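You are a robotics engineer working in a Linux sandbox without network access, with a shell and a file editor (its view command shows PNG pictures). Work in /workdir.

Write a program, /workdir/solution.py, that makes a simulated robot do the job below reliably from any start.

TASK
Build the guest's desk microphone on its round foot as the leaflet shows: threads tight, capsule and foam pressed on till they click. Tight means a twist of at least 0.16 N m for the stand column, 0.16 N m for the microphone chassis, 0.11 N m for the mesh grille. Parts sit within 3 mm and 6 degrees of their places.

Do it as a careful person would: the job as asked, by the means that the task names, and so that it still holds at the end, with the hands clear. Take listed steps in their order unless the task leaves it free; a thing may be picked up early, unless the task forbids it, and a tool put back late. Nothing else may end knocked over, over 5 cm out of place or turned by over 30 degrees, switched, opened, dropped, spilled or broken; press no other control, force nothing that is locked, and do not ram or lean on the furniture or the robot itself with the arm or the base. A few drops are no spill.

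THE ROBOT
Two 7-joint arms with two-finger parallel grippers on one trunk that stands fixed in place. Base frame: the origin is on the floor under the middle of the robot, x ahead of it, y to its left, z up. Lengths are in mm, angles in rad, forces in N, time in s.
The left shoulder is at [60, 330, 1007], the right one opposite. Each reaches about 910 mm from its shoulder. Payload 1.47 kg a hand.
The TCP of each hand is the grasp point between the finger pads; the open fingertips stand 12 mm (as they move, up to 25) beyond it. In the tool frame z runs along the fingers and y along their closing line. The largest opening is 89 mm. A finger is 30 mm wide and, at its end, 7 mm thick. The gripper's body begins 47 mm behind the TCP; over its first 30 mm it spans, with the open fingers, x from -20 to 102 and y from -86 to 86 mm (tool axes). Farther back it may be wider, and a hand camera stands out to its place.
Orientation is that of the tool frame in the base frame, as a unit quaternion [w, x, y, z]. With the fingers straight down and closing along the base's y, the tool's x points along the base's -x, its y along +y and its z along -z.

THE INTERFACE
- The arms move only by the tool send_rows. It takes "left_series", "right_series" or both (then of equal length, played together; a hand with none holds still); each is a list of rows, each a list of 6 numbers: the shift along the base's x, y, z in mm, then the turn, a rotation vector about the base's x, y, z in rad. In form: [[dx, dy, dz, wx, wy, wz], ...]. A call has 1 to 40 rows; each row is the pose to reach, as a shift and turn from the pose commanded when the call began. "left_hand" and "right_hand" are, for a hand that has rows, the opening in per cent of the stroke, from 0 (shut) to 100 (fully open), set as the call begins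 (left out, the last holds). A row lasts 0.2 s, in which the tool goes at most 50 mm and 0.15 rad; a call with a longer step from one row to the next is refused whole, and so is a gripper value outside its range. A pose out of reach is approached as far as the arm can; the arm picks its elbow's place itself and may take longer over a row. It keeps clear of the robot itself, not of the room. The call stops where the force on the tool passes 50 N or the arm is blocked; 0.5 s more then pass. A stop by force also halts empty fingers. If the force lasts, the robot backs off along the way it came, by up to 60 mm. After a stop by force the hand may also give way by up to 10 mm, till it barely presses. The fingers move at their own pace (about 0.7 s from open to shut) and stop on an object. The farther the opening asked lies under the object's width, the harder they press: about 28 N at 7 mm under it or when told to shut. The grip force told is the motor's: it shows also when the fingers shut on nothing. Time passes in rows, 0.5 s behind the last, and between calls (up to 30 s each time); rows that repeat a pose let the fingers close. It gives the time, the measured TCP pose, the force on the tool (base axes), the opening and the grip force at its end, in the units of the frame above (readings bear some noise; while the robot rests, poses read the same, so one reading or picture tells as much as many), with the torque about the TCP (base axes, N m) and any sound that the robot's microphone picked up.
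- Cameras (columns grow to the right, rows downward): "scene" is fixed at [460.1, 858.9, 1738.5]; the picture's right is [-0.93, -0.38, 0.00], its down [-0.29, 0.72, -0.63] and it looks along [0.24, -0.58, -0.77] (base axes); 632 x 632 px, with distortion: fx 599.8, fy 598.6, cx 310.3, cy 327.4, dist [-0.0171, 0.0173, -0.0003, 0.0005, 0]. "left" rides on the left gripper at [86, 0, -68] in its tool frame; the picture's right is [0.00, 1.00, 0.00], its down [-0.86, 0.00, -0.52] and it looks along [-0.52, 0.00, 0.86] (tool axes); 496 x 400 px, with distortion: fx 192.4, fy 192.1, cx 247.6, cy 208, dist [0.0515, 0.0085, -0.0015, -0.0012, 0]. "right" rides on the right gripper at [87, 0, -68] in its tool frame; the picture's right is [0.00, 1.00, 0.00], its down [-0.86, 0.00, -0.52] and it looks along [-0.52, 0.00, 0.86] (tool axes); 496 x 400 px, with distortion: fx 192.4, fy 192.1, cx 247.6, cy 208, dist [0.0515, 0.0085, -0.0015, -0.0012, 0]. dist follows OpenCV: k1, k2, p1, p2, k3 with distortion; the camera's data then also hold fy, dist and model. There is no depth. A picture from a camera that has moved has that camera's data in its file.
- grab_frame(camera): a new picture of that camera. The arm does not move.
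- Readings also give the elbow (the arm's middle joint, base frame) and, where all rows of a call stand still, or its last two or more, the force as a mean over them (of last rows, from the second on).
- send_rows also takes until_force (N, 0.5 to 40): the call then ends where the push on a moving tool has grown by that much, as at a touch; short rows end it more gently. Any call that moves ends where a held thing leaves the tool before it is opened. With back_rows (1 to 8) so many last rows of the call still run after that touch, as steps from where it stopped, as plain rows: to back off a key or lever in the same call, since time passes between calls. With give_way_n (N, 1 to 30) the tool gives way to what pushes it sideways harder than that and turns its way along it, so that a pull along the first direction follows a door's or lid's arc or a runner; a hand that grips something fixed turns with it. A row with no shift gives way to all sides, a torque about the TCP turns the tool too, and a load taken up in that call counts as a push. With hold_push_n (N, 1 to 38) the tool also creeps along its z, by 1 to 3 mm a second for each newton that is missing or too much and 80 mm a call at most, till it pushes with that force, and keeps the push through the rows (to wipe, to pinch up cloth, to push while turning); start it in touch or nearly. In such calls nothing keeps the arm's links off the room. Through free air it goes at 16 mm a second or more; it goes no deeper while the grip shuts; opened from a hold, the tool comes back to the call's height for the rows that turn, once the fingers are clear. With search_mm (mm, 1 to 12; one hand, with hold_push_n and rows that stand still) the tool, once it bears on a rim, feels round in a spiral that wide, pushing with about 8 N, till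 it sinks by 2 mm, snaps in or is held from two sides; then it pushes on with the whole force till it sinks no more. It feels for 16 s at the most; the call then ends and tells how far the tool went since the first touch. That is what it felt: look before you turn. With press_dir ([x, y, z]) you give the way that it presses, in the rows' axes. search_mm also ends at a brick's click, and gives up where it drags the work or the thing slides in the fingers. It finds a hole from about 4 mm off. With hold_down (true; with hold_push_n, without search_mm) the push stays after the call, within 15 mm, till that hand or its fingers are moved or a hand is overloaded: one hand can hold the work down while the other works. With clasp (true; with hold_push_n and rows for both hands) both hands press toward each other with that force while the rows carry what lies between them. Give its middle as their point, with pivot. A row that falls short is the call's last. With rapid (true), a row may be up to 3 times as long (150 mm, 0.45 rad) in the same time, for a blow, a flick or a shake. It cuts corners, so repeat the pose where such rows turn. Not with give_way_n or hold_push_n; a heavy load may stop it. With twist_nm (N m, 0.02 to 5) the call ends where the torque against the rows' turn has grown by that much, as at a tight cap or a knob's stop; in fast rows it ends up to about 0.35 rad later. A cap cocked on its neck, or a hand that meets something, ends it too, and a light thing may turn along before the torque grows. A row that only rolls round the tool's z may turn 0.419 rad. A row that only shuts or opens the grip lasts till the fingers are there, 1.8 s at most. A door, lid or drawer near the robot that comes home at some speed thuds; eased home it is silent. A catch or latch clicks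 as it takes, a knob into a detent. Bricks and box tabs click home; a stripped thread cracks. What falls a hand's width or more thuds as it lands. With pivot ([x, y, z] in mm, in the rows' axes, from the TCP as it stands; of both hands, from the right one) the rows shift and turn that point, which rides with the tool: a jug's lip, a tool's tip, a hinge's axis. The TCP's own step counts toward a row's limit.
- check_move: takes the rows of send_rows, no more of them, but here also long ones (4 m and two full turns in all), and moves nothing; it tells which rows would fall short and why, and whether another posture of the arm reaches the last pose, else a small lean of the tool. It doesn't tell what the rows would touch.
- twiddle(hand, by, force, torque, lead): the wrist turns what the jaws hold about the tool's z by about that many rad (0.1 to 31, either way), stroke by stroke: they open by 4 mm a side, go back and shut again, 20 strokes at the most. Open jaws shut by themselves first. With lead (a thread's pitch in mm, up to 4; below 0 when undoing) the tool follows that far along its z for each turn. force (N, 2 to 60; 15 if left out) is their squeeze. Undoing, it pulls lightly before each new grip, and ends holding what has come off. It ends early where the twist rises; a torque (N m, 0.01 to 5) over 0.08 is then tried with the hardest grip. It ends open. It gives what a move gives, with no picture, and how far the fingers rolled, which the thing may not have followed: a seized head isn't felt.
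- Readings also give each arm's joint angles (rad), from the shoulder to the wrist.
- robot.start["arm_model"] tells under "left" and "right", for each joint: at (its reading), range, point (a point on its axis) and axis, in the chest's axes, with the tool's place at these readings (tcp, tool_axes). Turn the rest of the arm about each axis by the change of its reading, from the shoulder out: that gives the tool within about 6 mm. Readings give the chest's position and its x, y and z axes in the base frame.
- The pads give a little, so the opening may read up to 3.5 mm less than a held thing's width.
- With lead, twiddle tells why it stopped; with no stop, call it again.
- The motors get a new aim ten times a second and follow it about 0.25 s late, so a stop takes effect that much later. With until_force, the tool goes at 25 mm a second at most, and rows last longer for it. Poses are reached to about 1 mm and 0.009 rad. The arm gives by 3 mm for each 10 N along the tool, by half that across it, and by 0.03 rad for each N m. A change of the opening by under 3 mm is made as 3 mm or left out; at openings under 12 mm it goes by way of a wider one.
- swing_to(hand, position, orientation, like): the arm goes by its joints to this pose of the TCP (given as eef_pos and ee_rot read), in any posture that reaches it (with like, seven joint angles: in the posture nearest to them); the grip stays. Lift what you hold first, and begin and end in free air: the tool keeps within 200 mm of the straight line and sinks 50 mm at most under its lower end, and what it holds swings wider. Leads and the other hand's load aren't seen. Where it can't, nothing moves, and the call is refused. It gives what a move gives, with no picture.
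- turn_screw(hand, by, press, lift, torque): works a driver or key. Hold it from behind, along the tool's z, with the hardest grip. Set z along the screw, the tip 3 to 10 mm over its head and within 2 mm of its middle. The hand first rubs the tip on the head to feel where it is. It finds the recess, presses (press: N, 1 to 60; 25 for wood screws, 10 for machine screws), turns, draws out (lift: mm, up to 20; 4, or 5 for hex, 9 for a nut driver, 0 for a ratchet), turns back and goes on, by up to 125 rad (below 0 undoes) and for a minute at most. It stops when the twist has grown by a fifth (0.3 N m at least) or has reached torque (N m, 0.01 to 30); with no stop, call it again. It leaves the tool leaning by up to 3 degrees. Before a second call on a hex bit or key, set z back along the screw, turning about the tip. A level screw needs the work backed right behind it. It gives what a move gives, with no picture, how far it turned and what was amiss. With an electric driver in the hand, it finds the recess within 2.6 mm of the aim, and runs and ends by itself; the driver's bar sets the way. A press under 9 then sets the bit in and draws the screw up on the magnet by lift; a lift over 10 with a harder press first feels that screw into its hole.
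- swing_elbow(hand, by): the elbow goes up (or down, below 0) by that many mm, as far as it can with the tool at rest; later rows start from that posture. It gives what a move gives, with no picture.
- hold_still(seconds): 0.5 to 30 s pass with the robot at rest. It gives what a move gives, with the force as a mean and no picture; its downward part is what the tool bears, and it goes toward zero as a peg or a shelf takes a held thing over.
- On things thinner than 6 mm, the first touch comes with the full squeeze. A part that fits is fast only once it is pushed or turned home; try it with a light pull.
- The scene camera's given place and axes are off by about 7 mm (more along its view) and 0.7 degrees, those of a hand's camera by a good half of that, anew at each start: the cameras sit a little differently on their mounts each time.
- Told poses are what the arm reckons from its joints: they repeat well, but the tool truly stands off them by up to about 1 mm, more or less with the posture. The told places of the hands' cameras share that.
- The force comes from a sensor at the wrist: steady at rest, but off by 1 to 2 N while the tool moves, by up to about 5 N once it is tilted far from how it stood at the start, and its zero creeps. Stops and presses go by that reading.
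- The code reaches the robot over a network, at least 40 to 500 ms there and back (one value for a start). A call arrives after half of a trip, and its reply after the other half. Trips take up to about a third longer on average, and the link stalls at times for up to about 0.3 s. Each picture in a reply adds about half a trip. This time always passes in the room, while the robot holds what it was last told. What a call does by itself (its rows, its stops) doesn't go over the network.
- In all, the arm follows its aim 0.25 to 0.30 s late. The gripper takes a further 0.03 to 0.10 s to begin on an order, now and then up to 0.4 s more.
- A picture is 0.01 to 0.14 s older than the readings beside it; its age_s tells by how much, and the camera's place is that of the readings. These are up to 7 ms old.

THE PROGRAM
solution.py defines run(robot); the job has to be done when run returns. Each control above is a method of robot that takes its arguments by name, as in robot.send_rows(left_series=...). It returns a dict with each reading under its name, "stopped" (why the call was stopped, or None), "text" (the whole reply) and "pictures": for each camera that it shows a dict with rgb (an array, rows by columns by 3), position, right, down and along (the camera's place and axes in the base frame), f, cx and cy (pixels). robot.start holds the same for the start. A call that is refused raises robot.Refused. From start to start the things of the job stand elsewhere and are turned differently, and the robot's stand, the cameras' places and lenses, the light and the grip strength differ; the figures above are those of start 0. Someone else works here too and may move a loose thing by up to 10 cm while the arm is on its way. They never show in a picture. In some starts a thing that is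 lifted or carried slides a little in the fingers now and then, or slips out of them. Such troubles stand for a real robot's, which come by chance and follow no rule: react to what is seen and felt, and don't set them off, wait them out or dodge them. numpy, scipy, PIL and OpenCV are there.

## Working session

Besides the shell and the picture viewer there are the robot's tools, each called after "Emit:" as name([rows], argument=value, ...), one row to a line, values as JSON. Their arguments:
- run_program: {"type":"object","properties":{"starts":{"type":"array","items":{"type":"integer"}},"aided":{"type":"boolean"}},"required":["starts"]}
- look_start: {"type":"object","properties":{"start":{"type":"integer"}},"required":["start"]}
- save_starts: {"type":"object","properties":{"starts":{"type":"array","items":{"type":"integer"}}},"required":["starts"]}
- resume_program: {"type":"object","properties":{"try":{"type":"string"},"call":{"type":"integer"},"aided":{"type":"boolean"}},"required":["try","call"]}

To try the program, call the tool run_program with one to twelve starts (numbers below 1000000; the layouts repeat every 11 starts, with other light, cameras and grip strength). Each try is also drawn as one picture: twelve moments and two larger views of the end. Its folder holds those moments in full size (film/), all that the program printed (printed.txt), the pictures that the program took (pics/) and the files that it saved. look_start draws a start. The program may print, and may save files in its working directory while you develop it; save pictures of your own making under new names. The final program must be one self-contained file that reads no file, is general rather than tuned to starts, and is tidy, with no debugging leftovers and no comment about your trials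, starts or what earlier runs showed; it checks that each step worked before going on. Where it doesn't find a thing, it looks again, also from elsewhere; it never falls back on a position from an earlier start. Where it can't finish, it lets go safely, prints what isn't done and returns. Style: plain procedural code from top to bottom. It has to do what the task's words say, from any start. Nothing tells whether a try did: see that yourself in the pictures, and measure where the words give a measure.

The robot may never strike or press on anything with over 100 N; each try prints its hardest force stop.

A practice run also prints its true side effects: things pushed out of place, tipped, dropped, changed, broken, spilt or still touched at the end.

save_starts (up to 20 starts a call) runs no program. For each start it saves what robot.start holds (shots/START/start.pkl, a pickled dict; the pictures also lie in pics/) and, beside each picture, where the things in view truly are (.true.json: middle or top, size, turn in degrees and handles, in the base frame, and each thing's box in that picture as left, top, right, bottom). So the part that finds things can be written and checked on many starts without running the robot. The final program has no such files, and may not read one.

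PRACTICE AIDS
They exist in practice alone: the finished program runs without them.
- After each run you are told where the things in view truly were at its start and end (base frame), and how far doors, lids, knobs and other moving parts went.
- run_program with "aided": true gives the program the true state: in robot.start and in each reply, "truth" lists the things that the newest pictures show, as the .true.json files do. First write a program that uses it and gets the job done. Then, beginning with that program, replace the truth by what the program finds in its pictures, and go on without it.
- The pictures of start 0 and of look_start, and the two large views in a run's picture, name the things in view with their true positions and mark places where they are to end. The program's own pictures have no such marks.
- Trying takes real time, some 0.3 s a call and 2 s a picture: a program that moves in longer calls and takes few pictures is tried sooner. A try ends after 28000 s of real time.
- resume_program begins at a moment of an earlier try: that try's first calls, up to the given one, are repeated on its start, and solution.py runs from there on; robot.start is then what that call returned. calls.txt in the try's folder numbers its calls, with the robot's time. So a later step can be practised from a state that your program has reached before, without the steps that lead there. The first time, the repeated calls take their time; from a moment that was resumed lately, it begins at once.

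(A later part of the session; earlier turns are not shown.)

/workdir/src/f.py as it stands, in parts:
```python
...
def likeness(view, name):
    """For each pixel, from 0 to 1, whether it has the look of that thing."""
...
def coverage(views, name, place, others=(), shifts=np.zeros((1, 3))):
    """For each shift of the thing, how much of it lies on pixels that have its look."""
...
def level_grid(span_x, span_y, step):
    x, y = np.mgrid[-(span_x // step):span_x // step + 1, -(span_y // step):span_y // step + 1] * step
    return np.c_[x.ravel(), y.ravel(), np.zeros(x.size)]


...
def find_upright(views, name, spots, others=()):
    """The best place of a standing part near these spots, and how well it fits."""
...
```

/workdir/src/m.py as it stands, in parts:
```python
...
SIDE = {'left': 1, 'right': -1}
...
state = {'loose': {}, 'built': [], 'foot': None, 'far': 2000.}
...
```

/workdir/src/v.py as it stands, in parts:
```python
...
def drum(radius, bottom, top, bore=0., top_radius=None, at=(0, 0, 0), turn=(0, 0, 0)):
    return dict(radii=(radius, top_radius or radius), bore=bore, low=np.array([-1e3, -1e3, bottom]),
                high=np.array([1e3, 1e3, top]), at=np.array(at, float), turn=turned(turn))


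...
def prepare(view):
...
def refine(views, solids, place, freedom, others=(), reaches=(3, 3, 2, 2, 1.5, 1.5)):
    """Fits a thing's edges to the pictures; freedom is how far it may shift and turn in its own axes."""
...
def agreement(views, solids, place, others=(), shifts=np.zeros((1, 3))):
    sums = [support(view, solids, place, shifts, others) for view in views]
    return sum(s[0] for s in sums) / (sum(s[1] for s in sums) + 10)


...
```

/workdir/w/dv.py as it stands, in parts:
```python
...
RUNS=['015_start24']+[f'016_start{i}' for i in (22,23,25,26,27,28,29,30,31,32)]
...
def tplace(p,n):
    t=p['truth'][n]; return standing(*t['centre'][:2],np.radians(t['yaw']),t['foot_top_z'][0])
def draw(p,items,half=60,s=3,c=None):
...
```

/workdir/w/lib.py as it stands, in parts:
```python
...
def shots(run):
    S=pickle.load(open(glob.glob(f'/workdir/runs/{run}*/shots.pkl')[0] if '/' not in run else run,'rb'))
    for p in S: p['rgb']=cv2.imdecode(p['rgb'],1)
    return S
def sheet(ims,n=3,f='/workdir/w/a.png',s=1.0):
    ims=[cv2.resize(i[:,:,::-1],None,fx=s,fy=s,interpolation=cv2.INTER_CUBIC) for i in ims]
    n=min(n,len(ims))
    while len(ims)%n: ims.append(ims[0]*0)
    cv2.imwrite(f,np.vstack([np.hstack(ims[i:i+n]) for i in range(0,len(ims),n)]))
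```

```bash
cd /workdir/w; cat > t1.py <<'E'
from dv import *
C=pickle.load(open('cal.pkl','rb'))
ims=[]
for r,n in (('016_start22','cube'),('016_start23','cube'),('016_start23','grille')):
    S=shots(r); v=prepare([p for p in S if p['tag']==n+'_hover'][0]); h=v['hand']; state['mount'][h]=C[r,h][0]
    sc,pl=find_upright([v],n,level_grid(70,70,3)+v['tcp']); p2=refine([v],SHAPE[n],tplace(v,n),[1,1,0,0,0,0])
    for q in (pl,p2): print(n,agreement([v],SHAPE[n],q),coverage([v],n,q))
    ims.append(draw(v,[(n,pl)],65,2.5)); v['rgb']=np.uint8(np.dstack([likeness(v,n)]*3)*200); ims.append(draw(v,[(n,p2)],65,2.5))
sheet(ims,6)
E
python3 t1.py
```

```text
cube [0.47] [0.82]
cube [0.75] [0.82]
cube [0.49] [0.84]
cube [0.77] [0.84]
grille [0.36] [0.88]
grille [0.37] [0.93]
```

View /workdir/w/a.png

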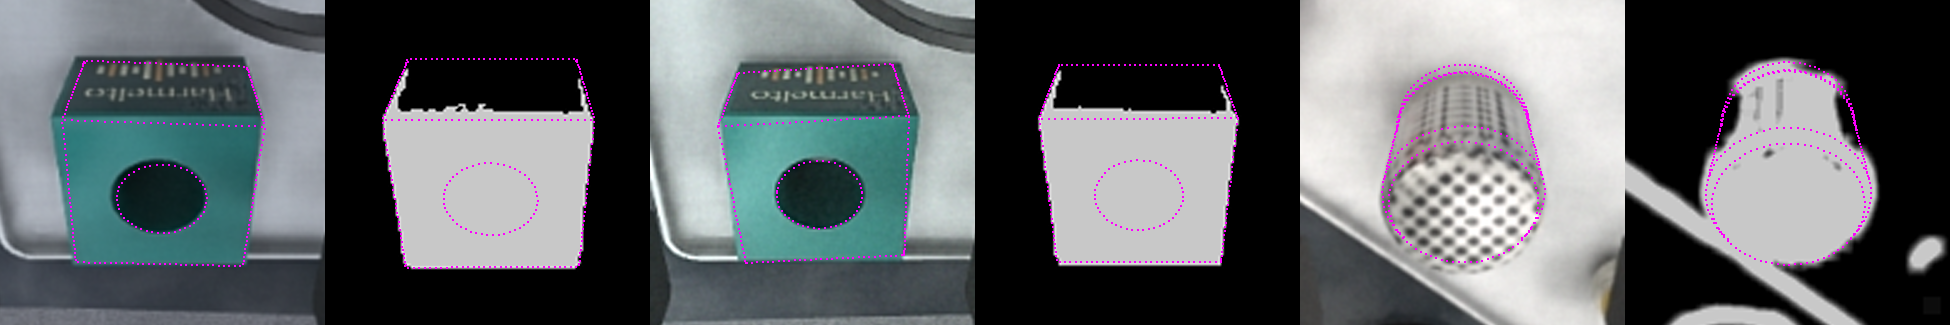

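```bash
cd /workdir/w; cat > t6.py <<'E'
from dv import *
C=pickle.load(open('cal.pkl','rb'))
VAR={('grille',0):SHAPE['grille'],('grille',1):[drum(23.7,0,7),drum(23.3,7,47.5)],('grille',2):[drum(23.7,0,47.5)],('column',0):SHAPE['column'],('chassis',0):SHAPE['chassis'],('capsule',0):SHAPE['capsule'],('capsule',1):[drum(15.8,14.3,29.3)],('foam',0):SHAPE['foam'],('foam',1):[drum(29.2,0,46.5)],('foam',2):[drum(29.2, 0, 46), drum(20, 46, 49.5, top_radius=19)],('mount',0):SHAPE['mount']}
R={}
g=level_grid(8,8,.5)
for r in RUNS:
    D={p['tag']:p for p in shots(r)}
    for h in SIDE: state['mount'][h]=C[r,h][0]
    for (n,k),sol in VAR.items():
        for tag in ('hover','grip','over'):
            v=D[n+'_'+tag]
            if 'smooth' not in v: prepare(v)
            p=tplace(v,n); sc=agreement([v],sol,p,(),g); d=np.linalg.norm(g,axis=1); i=np.where(d<1.8,sc,-1).argmax()
            R.setdefault((n,k,tag),[]).append((sc[i],sc[i]-sc[np.linalg.norm(g-g[i],axis=1)>2].max(),(g[i]@v['axes'])[0]))
for (n,k) in VAR:
    print(n,k,*[(t,np.array([x[:,0].min(),x[:,1].min(),x[:,1].mean(),x[:,2].mean(),x[:,2].std()])) for t in ('hover','grip','over') for x in [np.array(R[n,k,t])]])
E
python3 t6.py | sed 's/array//g'
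```

```text
grille 0 ('hover', ([ 0.35, -0.06,  0.  ,  0.76,  0.59])) ('grip', ([0.35, 0.07, 0.09, 0.63, 0.63])) ('over', ([ 0.37,  0.06,  0.13, -0.02,  0.7 ]))
grille 1 ('hover', ([ 0.35, -0.13, -0.06,  0.93,  0.46])) ('grip', ([0.32, 0.01, 0.04, 0.34, 0.68])) ('over', ([ 0.36,  0.07,  0.11, -0.26,  0.58]))
grille 2 ('hover', ([ 0.41, -0.02,  0.05,  1.13,  0.35])) ('grip', ([ 0.29, -0.02,  0.04,  0.37,  0.67])) ('over', ([ 0.38,  0.02,  0.1 , -0.03,  0.68]))
column 0 ('hover', ([0.55, 0.05, 0.08, 0.35, 0.54])) ('grip', ([0.34, 0.02, 0.04, 0.6 , 0.53])) ('over', ([ 0.38,  0.02,  0.09, -0.04,  0.6 ]))
chassis 0 ('hover', ([0.37, 0.05, 0.1 , 0.28, 0.54])) ('grip', ([ 0.35,  0.05,  0.09, -0.11,  0.52])) ('over', ([ 0.4 ,  0.07,  0.12, -0.29,  0.52]))
capsule 0 ('hover', ([ 0.52, -0.03,  0.07, -0.88,  0.53])) ('grip', ([ 0.5 ,  0.08,  0.1 , -0.4 ,  0.68])) ('over', ([ 0.49,  0.07,  0.1 , -0.43,  0.66]))
capsule 1 ('hover', ([ 0.62,  0.02,  0.08, -0.61,  0.53])) ('grip', ([ 0.43,  0.04,  0.07, -0.71,  0.64])) ('over', ([ 0.42,  0.02,  0.09, -0.72,  0.75]))
foam 0 ('hover', ([ 0.43,  0.01,  0.03, -0.08,  0.7 ])) ('grip', ([ 0.24, -0.08, -0.01, -1.3 ,  0.22])) ('over', ([ 0.23, -0.07, -0.  , -1.29,  0.19]))
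foam 1 ('hover', ([0.66, 0.01, 0.04, 0.27, 0.64])) ('grip', ([ 0.42, -0.09,  0.05, -1.21,  0.24])) ('over', ([ 0.39, -0.09,  0.03, -1.33,  0.17]))
foam 2 ('hover', ([ 0.43,  0.  ,  0.03, -0.  ,  0.68])) ('grip', ([ 0.24, -0.08,  0.  , -1.3 ,  0.22])) ('over', ([ 0.23, -0.07,  0.01, -1.29,  0.19]))
mount 0 ('hover', ([0.58, 0.13, 0.16, 0.51, 0.55])) ('grip', ([0.45, 0.11, 0.15, 0.28, 0.71])) ('over', ([ 0.36,  0.07,  0.12, -0.4 ,  0.71]))
```

```bash
cd /workdir && ls -la . src w runs | head -120
```

```text
.:
total 52
drwxr-xr-x  8 agent agent  4096 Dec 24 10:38 .
drwxr-xr-x 22 root  root   4096 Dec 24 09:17 ..
drwxr-xr-x  2 agent agent  4096 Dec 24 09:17 pics
drwxr-xr-x 27 agent agent  4096 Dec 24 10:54 runs
drwxr-xr-x 22 agent agent  4096 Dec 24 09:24 shots
-rw-r--r--  1 agent agent 13249 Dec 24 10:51 solution.py
drwxr-xr-x  2 agent agent  4096 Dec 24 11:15 src
drwxr-xr-x  3 agent agent  4096 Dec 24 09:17 start0
drwxr-xr-x  2 agent agent  4096 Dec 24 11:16 w

runs:
total 108
drwxr-xr-x 27 agent agent 4096 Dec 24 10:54 .
drwxr-xr-x  8 agent agent 4096 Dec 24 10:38 ..
drwxr-xr-x  3 agent agent 4096 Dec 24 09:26 002_start4
drwxr-xr-x  4 agent agent 4096 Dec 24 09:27 003_start7
drwxr-xr-x  4 agent agent 4096 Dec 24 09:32 004_start18
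drwxr-xr-x  4 agent agent 4096 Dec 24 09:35 005_start7
drwxr-xr-x  4 agent agent 4096 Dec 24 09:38 006_start7
drwxr-xr-x  4 agent agent 4096 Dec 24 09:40 007_start4
drwxr-xr-x  4 agent agent 4096 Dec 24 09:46 008_start7
drwxr-xr-x  4 agent agent 4096 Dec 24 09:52 009_start7
drwxr-xr-x  4 agent agent 4096 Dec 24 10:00 010_start7
drwxr-xr-x  4 agent agent 4096 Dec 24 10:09 011_start7
drwxr-xr-x  4 agent agent 4096 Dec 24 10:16 012_start7
drwxr-xr-x  4 agent agent 4096 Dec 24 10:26 013_start7
drwxr-xr-x  4 agent agent 4096 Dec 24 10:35 014_start7
drwxr-xr-x  4 agent agent 4096 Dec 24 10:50 015_start24
drwxr-xr-x  4 agent agent 4096 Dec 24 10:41 015_start27
drwxr-xr-x  4 agent agent 4096 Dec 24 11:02 016_start22
drwxr-xr-x  4 agent agent 4096 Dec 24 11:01 016_start23
drwxr-xr-x  4 agent agent 4096 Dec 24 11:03 016_start25
drwxr-xr-x  4 agent agent 4096 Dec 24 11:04 016_start26
drwxr-xr-x  4 agent agent 4096 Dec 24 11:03 016_start27
drwxr-xr-x  4 agent agent 4096 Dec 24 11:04 016_start28
drwxr-xr-x  4 agent agent 4096 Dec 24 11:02 016_start29
drwxr-xr-x  4 agent agent 4096 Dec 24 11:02 016_start30
drwxr-xr-x  4 agent agent 4096 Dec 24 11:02 016_start31
drwxr-xr-x  4 agent agent 4096 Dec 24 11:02 016_start32

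src:
total 48
drwxr-xr-x 2 agent agent  4096 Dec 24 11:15 .
drwxr-xr-x 8 agent agent  4096 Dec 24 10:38 ..
-rw-r--r-- 1 agent agent  6928 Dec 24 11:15 f.py
-rw-r--r-- 1 agent agent  6520 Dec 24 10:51 m.py
-rw-r--r-- 1 agent agent 12724 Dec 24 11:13 v.py
-rw-r--r-- 1 agent agent  6729 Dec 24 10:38 x1.py

w:
total 19672
drwxr-xr-x 2 agent agent    4096 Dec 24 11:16 .
drwxr-xr-x 8 agent agent    4096 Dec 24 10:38 ..
-rw-r--r-- 1 agent agent  456367 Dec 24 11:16 a.png
-rw-r--r-- 1 agent agent 2801915 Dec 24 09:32 b.png
-rw-r--r-- 1 agent agent    3388 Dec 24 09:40 base.py
-rw-r--r-- 1 agent agent 3333309 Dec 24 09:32 c.png
-rw-r--r-- 1 agent agent    5692 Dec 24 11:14 cal.pkl
-rw-r--r-- 1 agent agent 3373642 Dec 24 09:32 d.png
-rw-r--r-- 1 agent agent    1709 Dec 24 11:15 dv.py
-rw-r--r-- 1 agent agent    2633 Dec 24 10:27 e1.py
-rw-r--r-- 1 agent agent     549 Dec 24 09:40 e2.py
-rw-r--r-- 1 agent agent 2045307 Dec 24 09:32 leaflet.png
-rw-r--r-- 1 agent agent    1853 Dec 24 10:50 lib.py
-rw-r--r-- 1 agent agent     267 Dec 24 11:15 res.py
-rw-r--r-- 1 agent agent 4032915 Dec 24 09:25 sc0.png
-rw-r--r-- 1 agent agent 4008027 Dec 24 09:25 sc1.png
-rw-r--r-- 1 agent agent     455 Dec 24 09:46 sheet.py
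-rw-r--r-- 1 agent agent     345 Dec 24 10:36 sheet2.py
-rw-r--r-- 1 agent agent    1270 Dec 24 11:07 side.py
-rw-r--r-- 1 agent agent     584 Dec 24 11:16 t1.py
-rw-r--r-- 1 agent agent     512 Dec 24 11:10 t2.py
-rw-r--r-- 1 agent agent    2786 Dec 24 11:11 t3.py
-rw-r--r-- 1 agent agent    1488 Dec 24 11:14 t4.py
-rw-r--r-- 1 agent agent    1872 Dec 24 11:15 t5.py
-rw-r--r-- 1 agent agent    1144 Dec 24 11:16 t6.py
```

```bash
cd /workdir && cat src/m.py && cat src/x1.py
```

```text
import numpy as np
import cv2
from scipy.spatial.transform import Rotation

SIDE = {'left': 1, 'right': -1}
SHOULDER = {hand: np.array([60., 330. * side, 1007.]) for hand, side in SIDE.items()}
DESK, TRAY, FOOT_TOP = 750., 754., 770.
SIZE = dict(ring=(21, 10), column=(12, 82), cube=(37, 36), mount=(50, 42), screen=(38, 228), chassis=(24, 88),
            board=(17, 54), sleeve=(24, 64), capsule=(18, 30), grille=(24, 50), foam=(30, 54))
state = {'loose': {}, 'built': [], 'foot': None, 'far': 2000.}


def tool_axes(yaw, pitch=0.):
    """Fingers down, the camera toward yaw, the fingers swung toward the camera's side by pitch."""
    c, s, cp, sp = np.cos(yaw), np.sin(yaw), np.cos(pitch), np.sin(pitch)
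    return np.array([[c * cp, s, c * sp], [s * cp, -c, s * sp], [sp, 0, -cp]])


def tcp(hand):
    return np.array(state['reply'][hand + '_eef_pos'], float)


def axes(hand):
    return Rotation.from_quat(np.roll(state['reply'][hand + '_ee_rot'], -1)).as_matrix()


def width(hand):
    return state['reply'][hand + '_grip_width']


def wrap(angle, period=2 * np.pi):
    return (angle + period / 2) % period - period / 2


def outward(hand, place):
    return np.arctan2(place[1] - SHOULDER[hand][1], place[0] - SHOULDER[hand][0])


def pose(hand):
    """The hand's pose as x, y, z, yaw, pitch."""
    place, turn = tcp(hand), axes(hand)
    ahead = outward(hand, place)
    yaw = ahead + wrap(np.arctan2(turn[0, 1], -turn[1, 1]) - ahead)
    return np.r_[place, yaw, np.arctan2(turn[2, 0], -turn[2, 2])]


def reachable(hand, goal, stretch=637., twist=2.65):
    along = tool_axes(*goal[3:])[:, 2]
    wrist = np.asarray(goal[:3]) - 247 * along - SHOULDER[hand]
    axial = wrist @ along
    return (np.hypot(axial, np.linalg.norm(wrist - axial * along) - 76) < stretch
            and abs(goal[3] - outward(hand, goal)) < twist)


def send(hand, rows, opening=None, **options):
    if opening is not None:
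        options[hand + '_hand'] = float(np.clip(opening / .89, 0, 100))
    options[hand + '_series'] = np.asarray(rows, float).tolist()
    state['reply'] = state['robot'].send_rows(**options)
    return state['reply']


def between(start, goals, step, turn):
    poses = []
    for goal in np.atleast_2d(np.asarray(goals, float)):
        change = goal - start
        count = int(np.ceil(max(1e-3, np.linalg.norm(change[:3]) / step, np.linalg.norm(change[3:]) / turn)))
        poses += [start + change * (k + 1) / count for k in range(count)]
        start = goal
    return poses


def move(hand, goals, opening=None, step=40., **options):
    """Goes through the poses in straight lines."""
    poses = between(pose(hand), goals, step, .135)
    for first in range(0, len(poses), 40):
        rows = [np.zeros(6)]
        for goal in poses[first:first + 40]:
            turn = Rotation.from_matrix(tool_axes(*goal[3:]) @ axes(hand).T).as_rotvec()
            if np.linalg.norm(turn - rows[-1][3:]) > np.pi:
                turn *= 1 - 2 * np.pi / np.linalg.norm(turn)
            rows.append(np.r_[goal[:3] - tcp(hand), turn])
        reply = send(hand, rows[1:], opening, **options)
        if reply['stopped']:
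            break
    return reply


def settle(hand, goal, within=.35):
    for _ in range(3):
        if np.linalg.norm(tcp(hand)[:2] - goal[:2]) < within:
            break
        move(hand, goal)


def grip(hand, opening):
    return send(hand, [np.zeros(6)], opening)


def roll(hand, angle, sink=0., opening=None):
    """Turns the upright hand about its own axis, anticlockwise seen from above."""
    count = int(np.ceil(abs(angle) / .39))
    return send(hand, np.outer(np.arange(1, count + 1) / count, [0, 0, -sink, 0, 0, angle]), opening)


def hand_spheres(opening):
    spheres = [(60, 0, -85, 18), (95, 0, -82, 19), (-42, 0, -100, 20), (0, 0, -190, 42), (0, 0, -240, 45)]
    for side in (1, -1):
        spheres += [(x, side * (opening / 2 + 5), z, 7) for x in (-9, 9) for z in (17, 2, -13)]
        spheres += [(0, side * (opening / 2 + 18), -30, 15), (0, side * (38 + .42 * opening), -58, 16),
                    (0, side * 20, -68, 24), (0, side * 24, -100, 30), (0, side * 16, -145, 38)]
    return np.array(spheres, float)


def obstacles(skip):
    """Upright cylinders as x, y, radius, bottom, top."""
    found = []
    for name, (x, y, yaw) in state['loose'].items():
        if name == skip:
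            continue
        if name == 'screen':
            found += [(x + d * np.cos(yaw), y + d * np.sin(yaw), 16, 906, 983) for d in (-24, 0, 24)]
            found.append((x, y, 12, TRAY, 906))
        else:
            found.append((x, y, SIZE[name][0], TRAY, TRAY + SIZE[name][1]))
    if state['foot'] is not None and skip != 'foot':
        x, y, yaw = state['foot']
        found += [(x, y, 78, DESK, FOOT_TOP), (x, y, 5, DESK, 794), (x + 60 * np.cos(yaw), y + 60 * np.sin(yaw), 14, DESK, 792)]
    found.append((state['far'] + 1e4, 0, 1e4, 0, 950))
    return np.array(found, float)


def clearance(poses, spheres, skip):
    things = obstacles(skip)
    centres = np.array([p[:3] + spheres[:, :3] @ tool_axes(*p[3:]).T for p in poses])[:, :, None]
    aside = np.linalg.norm(centres[..., :2] - things[:, :2], axis=-1) - things[:, 2]
    above = np.maximum(things[:, 3] - centres[..., 2], centres[..., 2] - things[:, 4])
    return (np.hypot(aside.clip(0), above.clip(0)) - spheres[:, 3, None]).min()


def route(hand, start, goal, spheres, skip):
    """The shortest of some simple ways between two poses that keeps clear of the things; else the clearest."""
    start, goal = np.asarray(start, float), np.asarray(goal, float)
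    ways = []
    for level in [start[2], start[2] + 30, *np.arange(goal[2], 1080, 30)]:
        first, last = np.r_[start[:2], level, start[3:]], np.r_[goal[:2], level, goal[3:]]
        ways += [[last], [first, last]]
        for lane in min(start[0], goal[0]) - np.array([0, 50, 100, 160]):
            ways.append([first, np.r_[lane, first[1:]], np.r_[lane, last[1:]], last])
    ways = [[b for a, b in zip([start] + way, way + [goal]) if np.abs(a - b).max() > .01] or [goal] for way in ways]
    ways = [way for way in ways if all(reachable(hand, p, 645, 3.) for p in way[:-1])]
    ways.sort(key=lambda way: len(between(start, way, 10, .035)))
    wanted = min(20., clearance([start, goal], spheres, skip) - 1)
    gaps = []
    for way in ways:
        gaps.append(clearance(between(start, way, 12, .12), spheres, skip))
        if gaps[-1] >= wanted:
            break
    return max(gaps), ways[np.argmax(gaps)]
import pickle, time
SH = []
TR = {}
def truth(r):
    for t in r.get('truth') or []:
        n = t['name'].split()[-1]; TR['foam' if n == 'windscreen' else n] = t
def snap(h, tag):
    r = state['robot'].grab_frame(camera=h); truth(r)
    p = dict(r['pictures'][h]); p['rgb'] = cv2.imencode('.png', p['rgb'])[1]
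    SH.append(dict(p, tag=tag, hand=h, tcp=tcp(h), axes=axes(h), width=width(h), truth=dict(TR), seen=[t['name'] for t in r.get('truth') or []]))
    for n in SIZE:
        if n in TR and TR[n]['foot_top_z'][0] < 757: state['loose'][n] = np.r_[TR[n]['centre'][:2], np.radians(TR[n]['yaw'] + 90)]
    if 'foot' in TR: state['foot'] = np.r_[TR['foot']['centre'][:2], np.radians(TR['foot']['yaw'])]
def note(tag, h):
    r = state['reply']
    extra = [l[:90] for l in r['text'].split('\n') if not l.startswith(('time_s', 'left_', 'right_', 'chest', 'left joints', 'right joints'))]
    if extra: print('   !', tag, extra, r[h + '_eef_pos'], r[h + '_joint angles'])
def travel(h, goal, opening=None, skip=None, load=None, step=40.):
    sp = hand_spheres(max(opening or 0, width(h)))
    if load is not None: sp = np.r_[sp, load]
    gap, way = route(h, pose(h), goal, sp, skip)
    if gap < 5: print('   tight', round(gap), np.round(goal, 1))
    move(h, way, opening, step); note('travel', h)
def inhand(h, n):
    truth(state['reply']); t = TR[n]
    return np.round((np.array(t['centre']) - tcp(h)) @ axes(h), 1).tolist(), round(np.degrees(wrap(np.radians(t['yaw']) - pose(h)[3]))), t['tilt'], width(h)
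GRIP = dict(ring=(779, 62), column=(812, 50), cube=(796, 76), mount=(803, 14), chassis=(830, 62), board=(818, 26), sleeve=(815, 70), capsule=(796, 56), grille=(790, 70), foam=(795, 82))
def choose(h, n, skip=None):
    x, y, yaw = state['loose'][n]; z, w = GRIP[n]; hov = TRAY + SIZE[n][1] + 38
    yaws = {'cube': yaw + np.arange(-2, 3) * np.pi / 2, 'mount': yaw + np.arange(-2, 3) * np.pi / 2, 'chassis': yaw + np.arange(-1, 2) * np.pi, 'board': yaw + np.array([-.5, .5]) * np.pi}.get(n, np.arange(-3.2, 3.3, .2))
    best = None
    for a in yaws:
        for pitch in (0, .15, -.15, .3, -.3):
            g = np.array([x, y, z, a, pitch]); top = np.array([x, y, max(hov, z + 60), a, pitch])
            if not reachable(h, top): continue
            c = min(clearance(between(g, top, 10, 1) + [g], hand_spheres(w), n), 25) - 3 * abs(a - pose(h)[3]) - 60 * abs(pitch)
            if best is None or c > best[0]: best = (c, g)
    return best[1], hov
def run(robot):
    try: run1(robot)
    finally: pickle.dump(SH, open('shots.pkl', 'wb'))
def run1(robot):
    t0 = time.time()
    state.update(robot=robot, reply=robot.start); truth(robot.start)
    for h, s in SIDE.items():
        p = pose(h); move(h, [min(p[0], 430), p[1], max(p[2], 1060), p[3], 0])
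        q = np.roll(Rotation.from_matrix(tool_axes(0, .35)).as_quat(), 1)
        state['reply'] = robot.swing_to(hand=h, position=[500., 370. * s, 1060.], orientation=q.tolist(), like=[0, -.4, 0, 2., 0, 1.9, 0]); note('swing', h)
        print(state['reply'][h + '_joint angles'], state['reply']['time_s'])
    for h, s in SIDE.items():
        snap(h, 'ov0')
        move(h, [560, 270 * s, 1025, 0, .2]); snap(h, 'ov1')
        move(h, [560, 90 * s, 1025, 0, .3]); snap(h, 'ov2'); note('ov', h)
        move(h, [450, 330 * s, 1025, 0, 0])
    state['far'] = max(v[0] for v in state['loose'].values()) + 75
    fx, fy, _ = state['foot']
    wx = min(fx, 60 + np.sqrt(655 ** 2 - (fy + 330) ** 2), 60 + np.sqrt(690 ** 2 - (fy - 330) ** 2))
    if fx - wx > 3:
        h = 'left' if fy > 10 else 'right'; a = outward(h, [fx, fy])
        pitch = next(p for p in (0, .15, .3, .45, .6) if reachable(h, [fx, fy, 835, a, p]))
        off = -12 * tool_axes(a, pitch)[:, 2] + [0, 0, 786 + 12 * pitch]
        far = state['far']; state['far'] = 2000
        travel(h, [fx + off[0], fy + off[1], 835, a, pitch], 40); snap(h, 'foot_hover'); fx, fy, _ = state['foot']
        move(h, [fx + off[0], fy + off[1], off[2], a, pitch], step=15); grip(h, 0)
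        move(h, [wx - 4 + off[0], fy + off[1], off[2], a, pitch], step=10); grip(h, 40); send(h, [[0, 0, 40, 0, 0, 0]]); snap(h, 'foot_pulled')
        print('pulled', h, pitch, (fx, fy), round(wx), TR['foot']['centre'], TR['foot']['yaw'])
        travel(h, [450, 330 * SIDE[h], 950, 0, 0]); state['far'] = far
    print('t', state['reply']['time_s'], round(time.time() - t0))
    for h, names in (('left', ['ring', 'column', 'cube', 'mount']), ('right', ['chassis', 'board', 'sleeve', 'capsule', 'grille', 'foam'])):
        f = state['foot']; a = outward(h, f)
        travel(h, [f[0], f[1], 960, a, 0], 80); snap(h, 'cal')
        move(h, [f[0], f[1], 830, a, 0]); snap(h, 'cal')
        roll(h, 2.1); snap(h, 'cal'); roll(h, -4.2); snap(h, 'cal')
        send(h, np.outer([1, 2, 3], [0, 0, 40, 0, 0, 0])); snap(h, 'cal')
        for n in names:
            was = state['loose'][n].copy()
            for _ in range(3):
                g, hov = choose(h, n)
                travel(h, np.r_[g[:2], hov, g[3:]], GRIP[n][1] if n != 'mount' else 80); snap(h, n + '_hover')
                if np.linalg.norm(state['loose'][n][:2] - g[:2]) < 4: break
                print('   MOVED', n, np.round(state['loose'][n] - was, 2))
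            if n == 'mount': grip(h, 14)
            move(h, g, step=15); settle(h, g); note('down', h)
            grip(h, {'mount': 36, 'foam': 56}.get(n, 0)); snap(h, n + '_grip'); i0 = inhand(h, n); here = pose(h)
            move(h, g + [0, 0, 60, 0, 0], step=15); note('lift', h); i1 = inhand(h, n)
            r = SIZE[n][0]; load = [((r - 5) * np.cos(k), (r - 5) * np.sin(k), g[2] - TRAY - 5, 5) for k in np.arange(0, 6.2, .52)]
            travel(h, [f[0], f[1], g[2] + 110, g[3], g[4]], None, n, load, 30); snap(h, n + '_over'); i2 = inhand(h, n)
            travel(h, g + [0, 0, 60, 0, 0], None, n, load, 30); i3 = inhand(h, n)
            print(n, np.round(g[3:], 1), i0, *[i if np.abs(np.subtract(i[0], i0[0])).max() > 1.3 or abs(i[1] - i0[1]) > 2 or abs(i[2] - i0[2]) > 1 else '=' for i in (i1, i2, i3)])
            move(h, here + [0, 0, 25, 0, 0]); settle(h, here + [0, 0, 25, 0, 0]); move(h, here, step=5, until_force=4)
            grip(h, GRIP[n][1]); move(h, np.r_[g[:2], hov, g[3:]])
        if h == 'left':
            c = state['loose']['screen']
            travel(h, [c[0] - 110, c[1], 1000, c[2], .65], 50); snap(h, 'screen_a')
            move(h, [c[0] - 50, c[1], 1012, c[2], .65]); snap(h, 'screen_b')
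            move(h, [c[0] - 160, c[1], 1012, c[2], .65])
            travel(h, [c[0] - 90, c[1] + 90, 905, -.8, 1.2], 89); snap(h, 'screen_c')
        travel(h, [450, 330 * SIDE[h], 950, 0, 0])
    print('t', state['reply']['time_s'], round(time.time() - t0))
```

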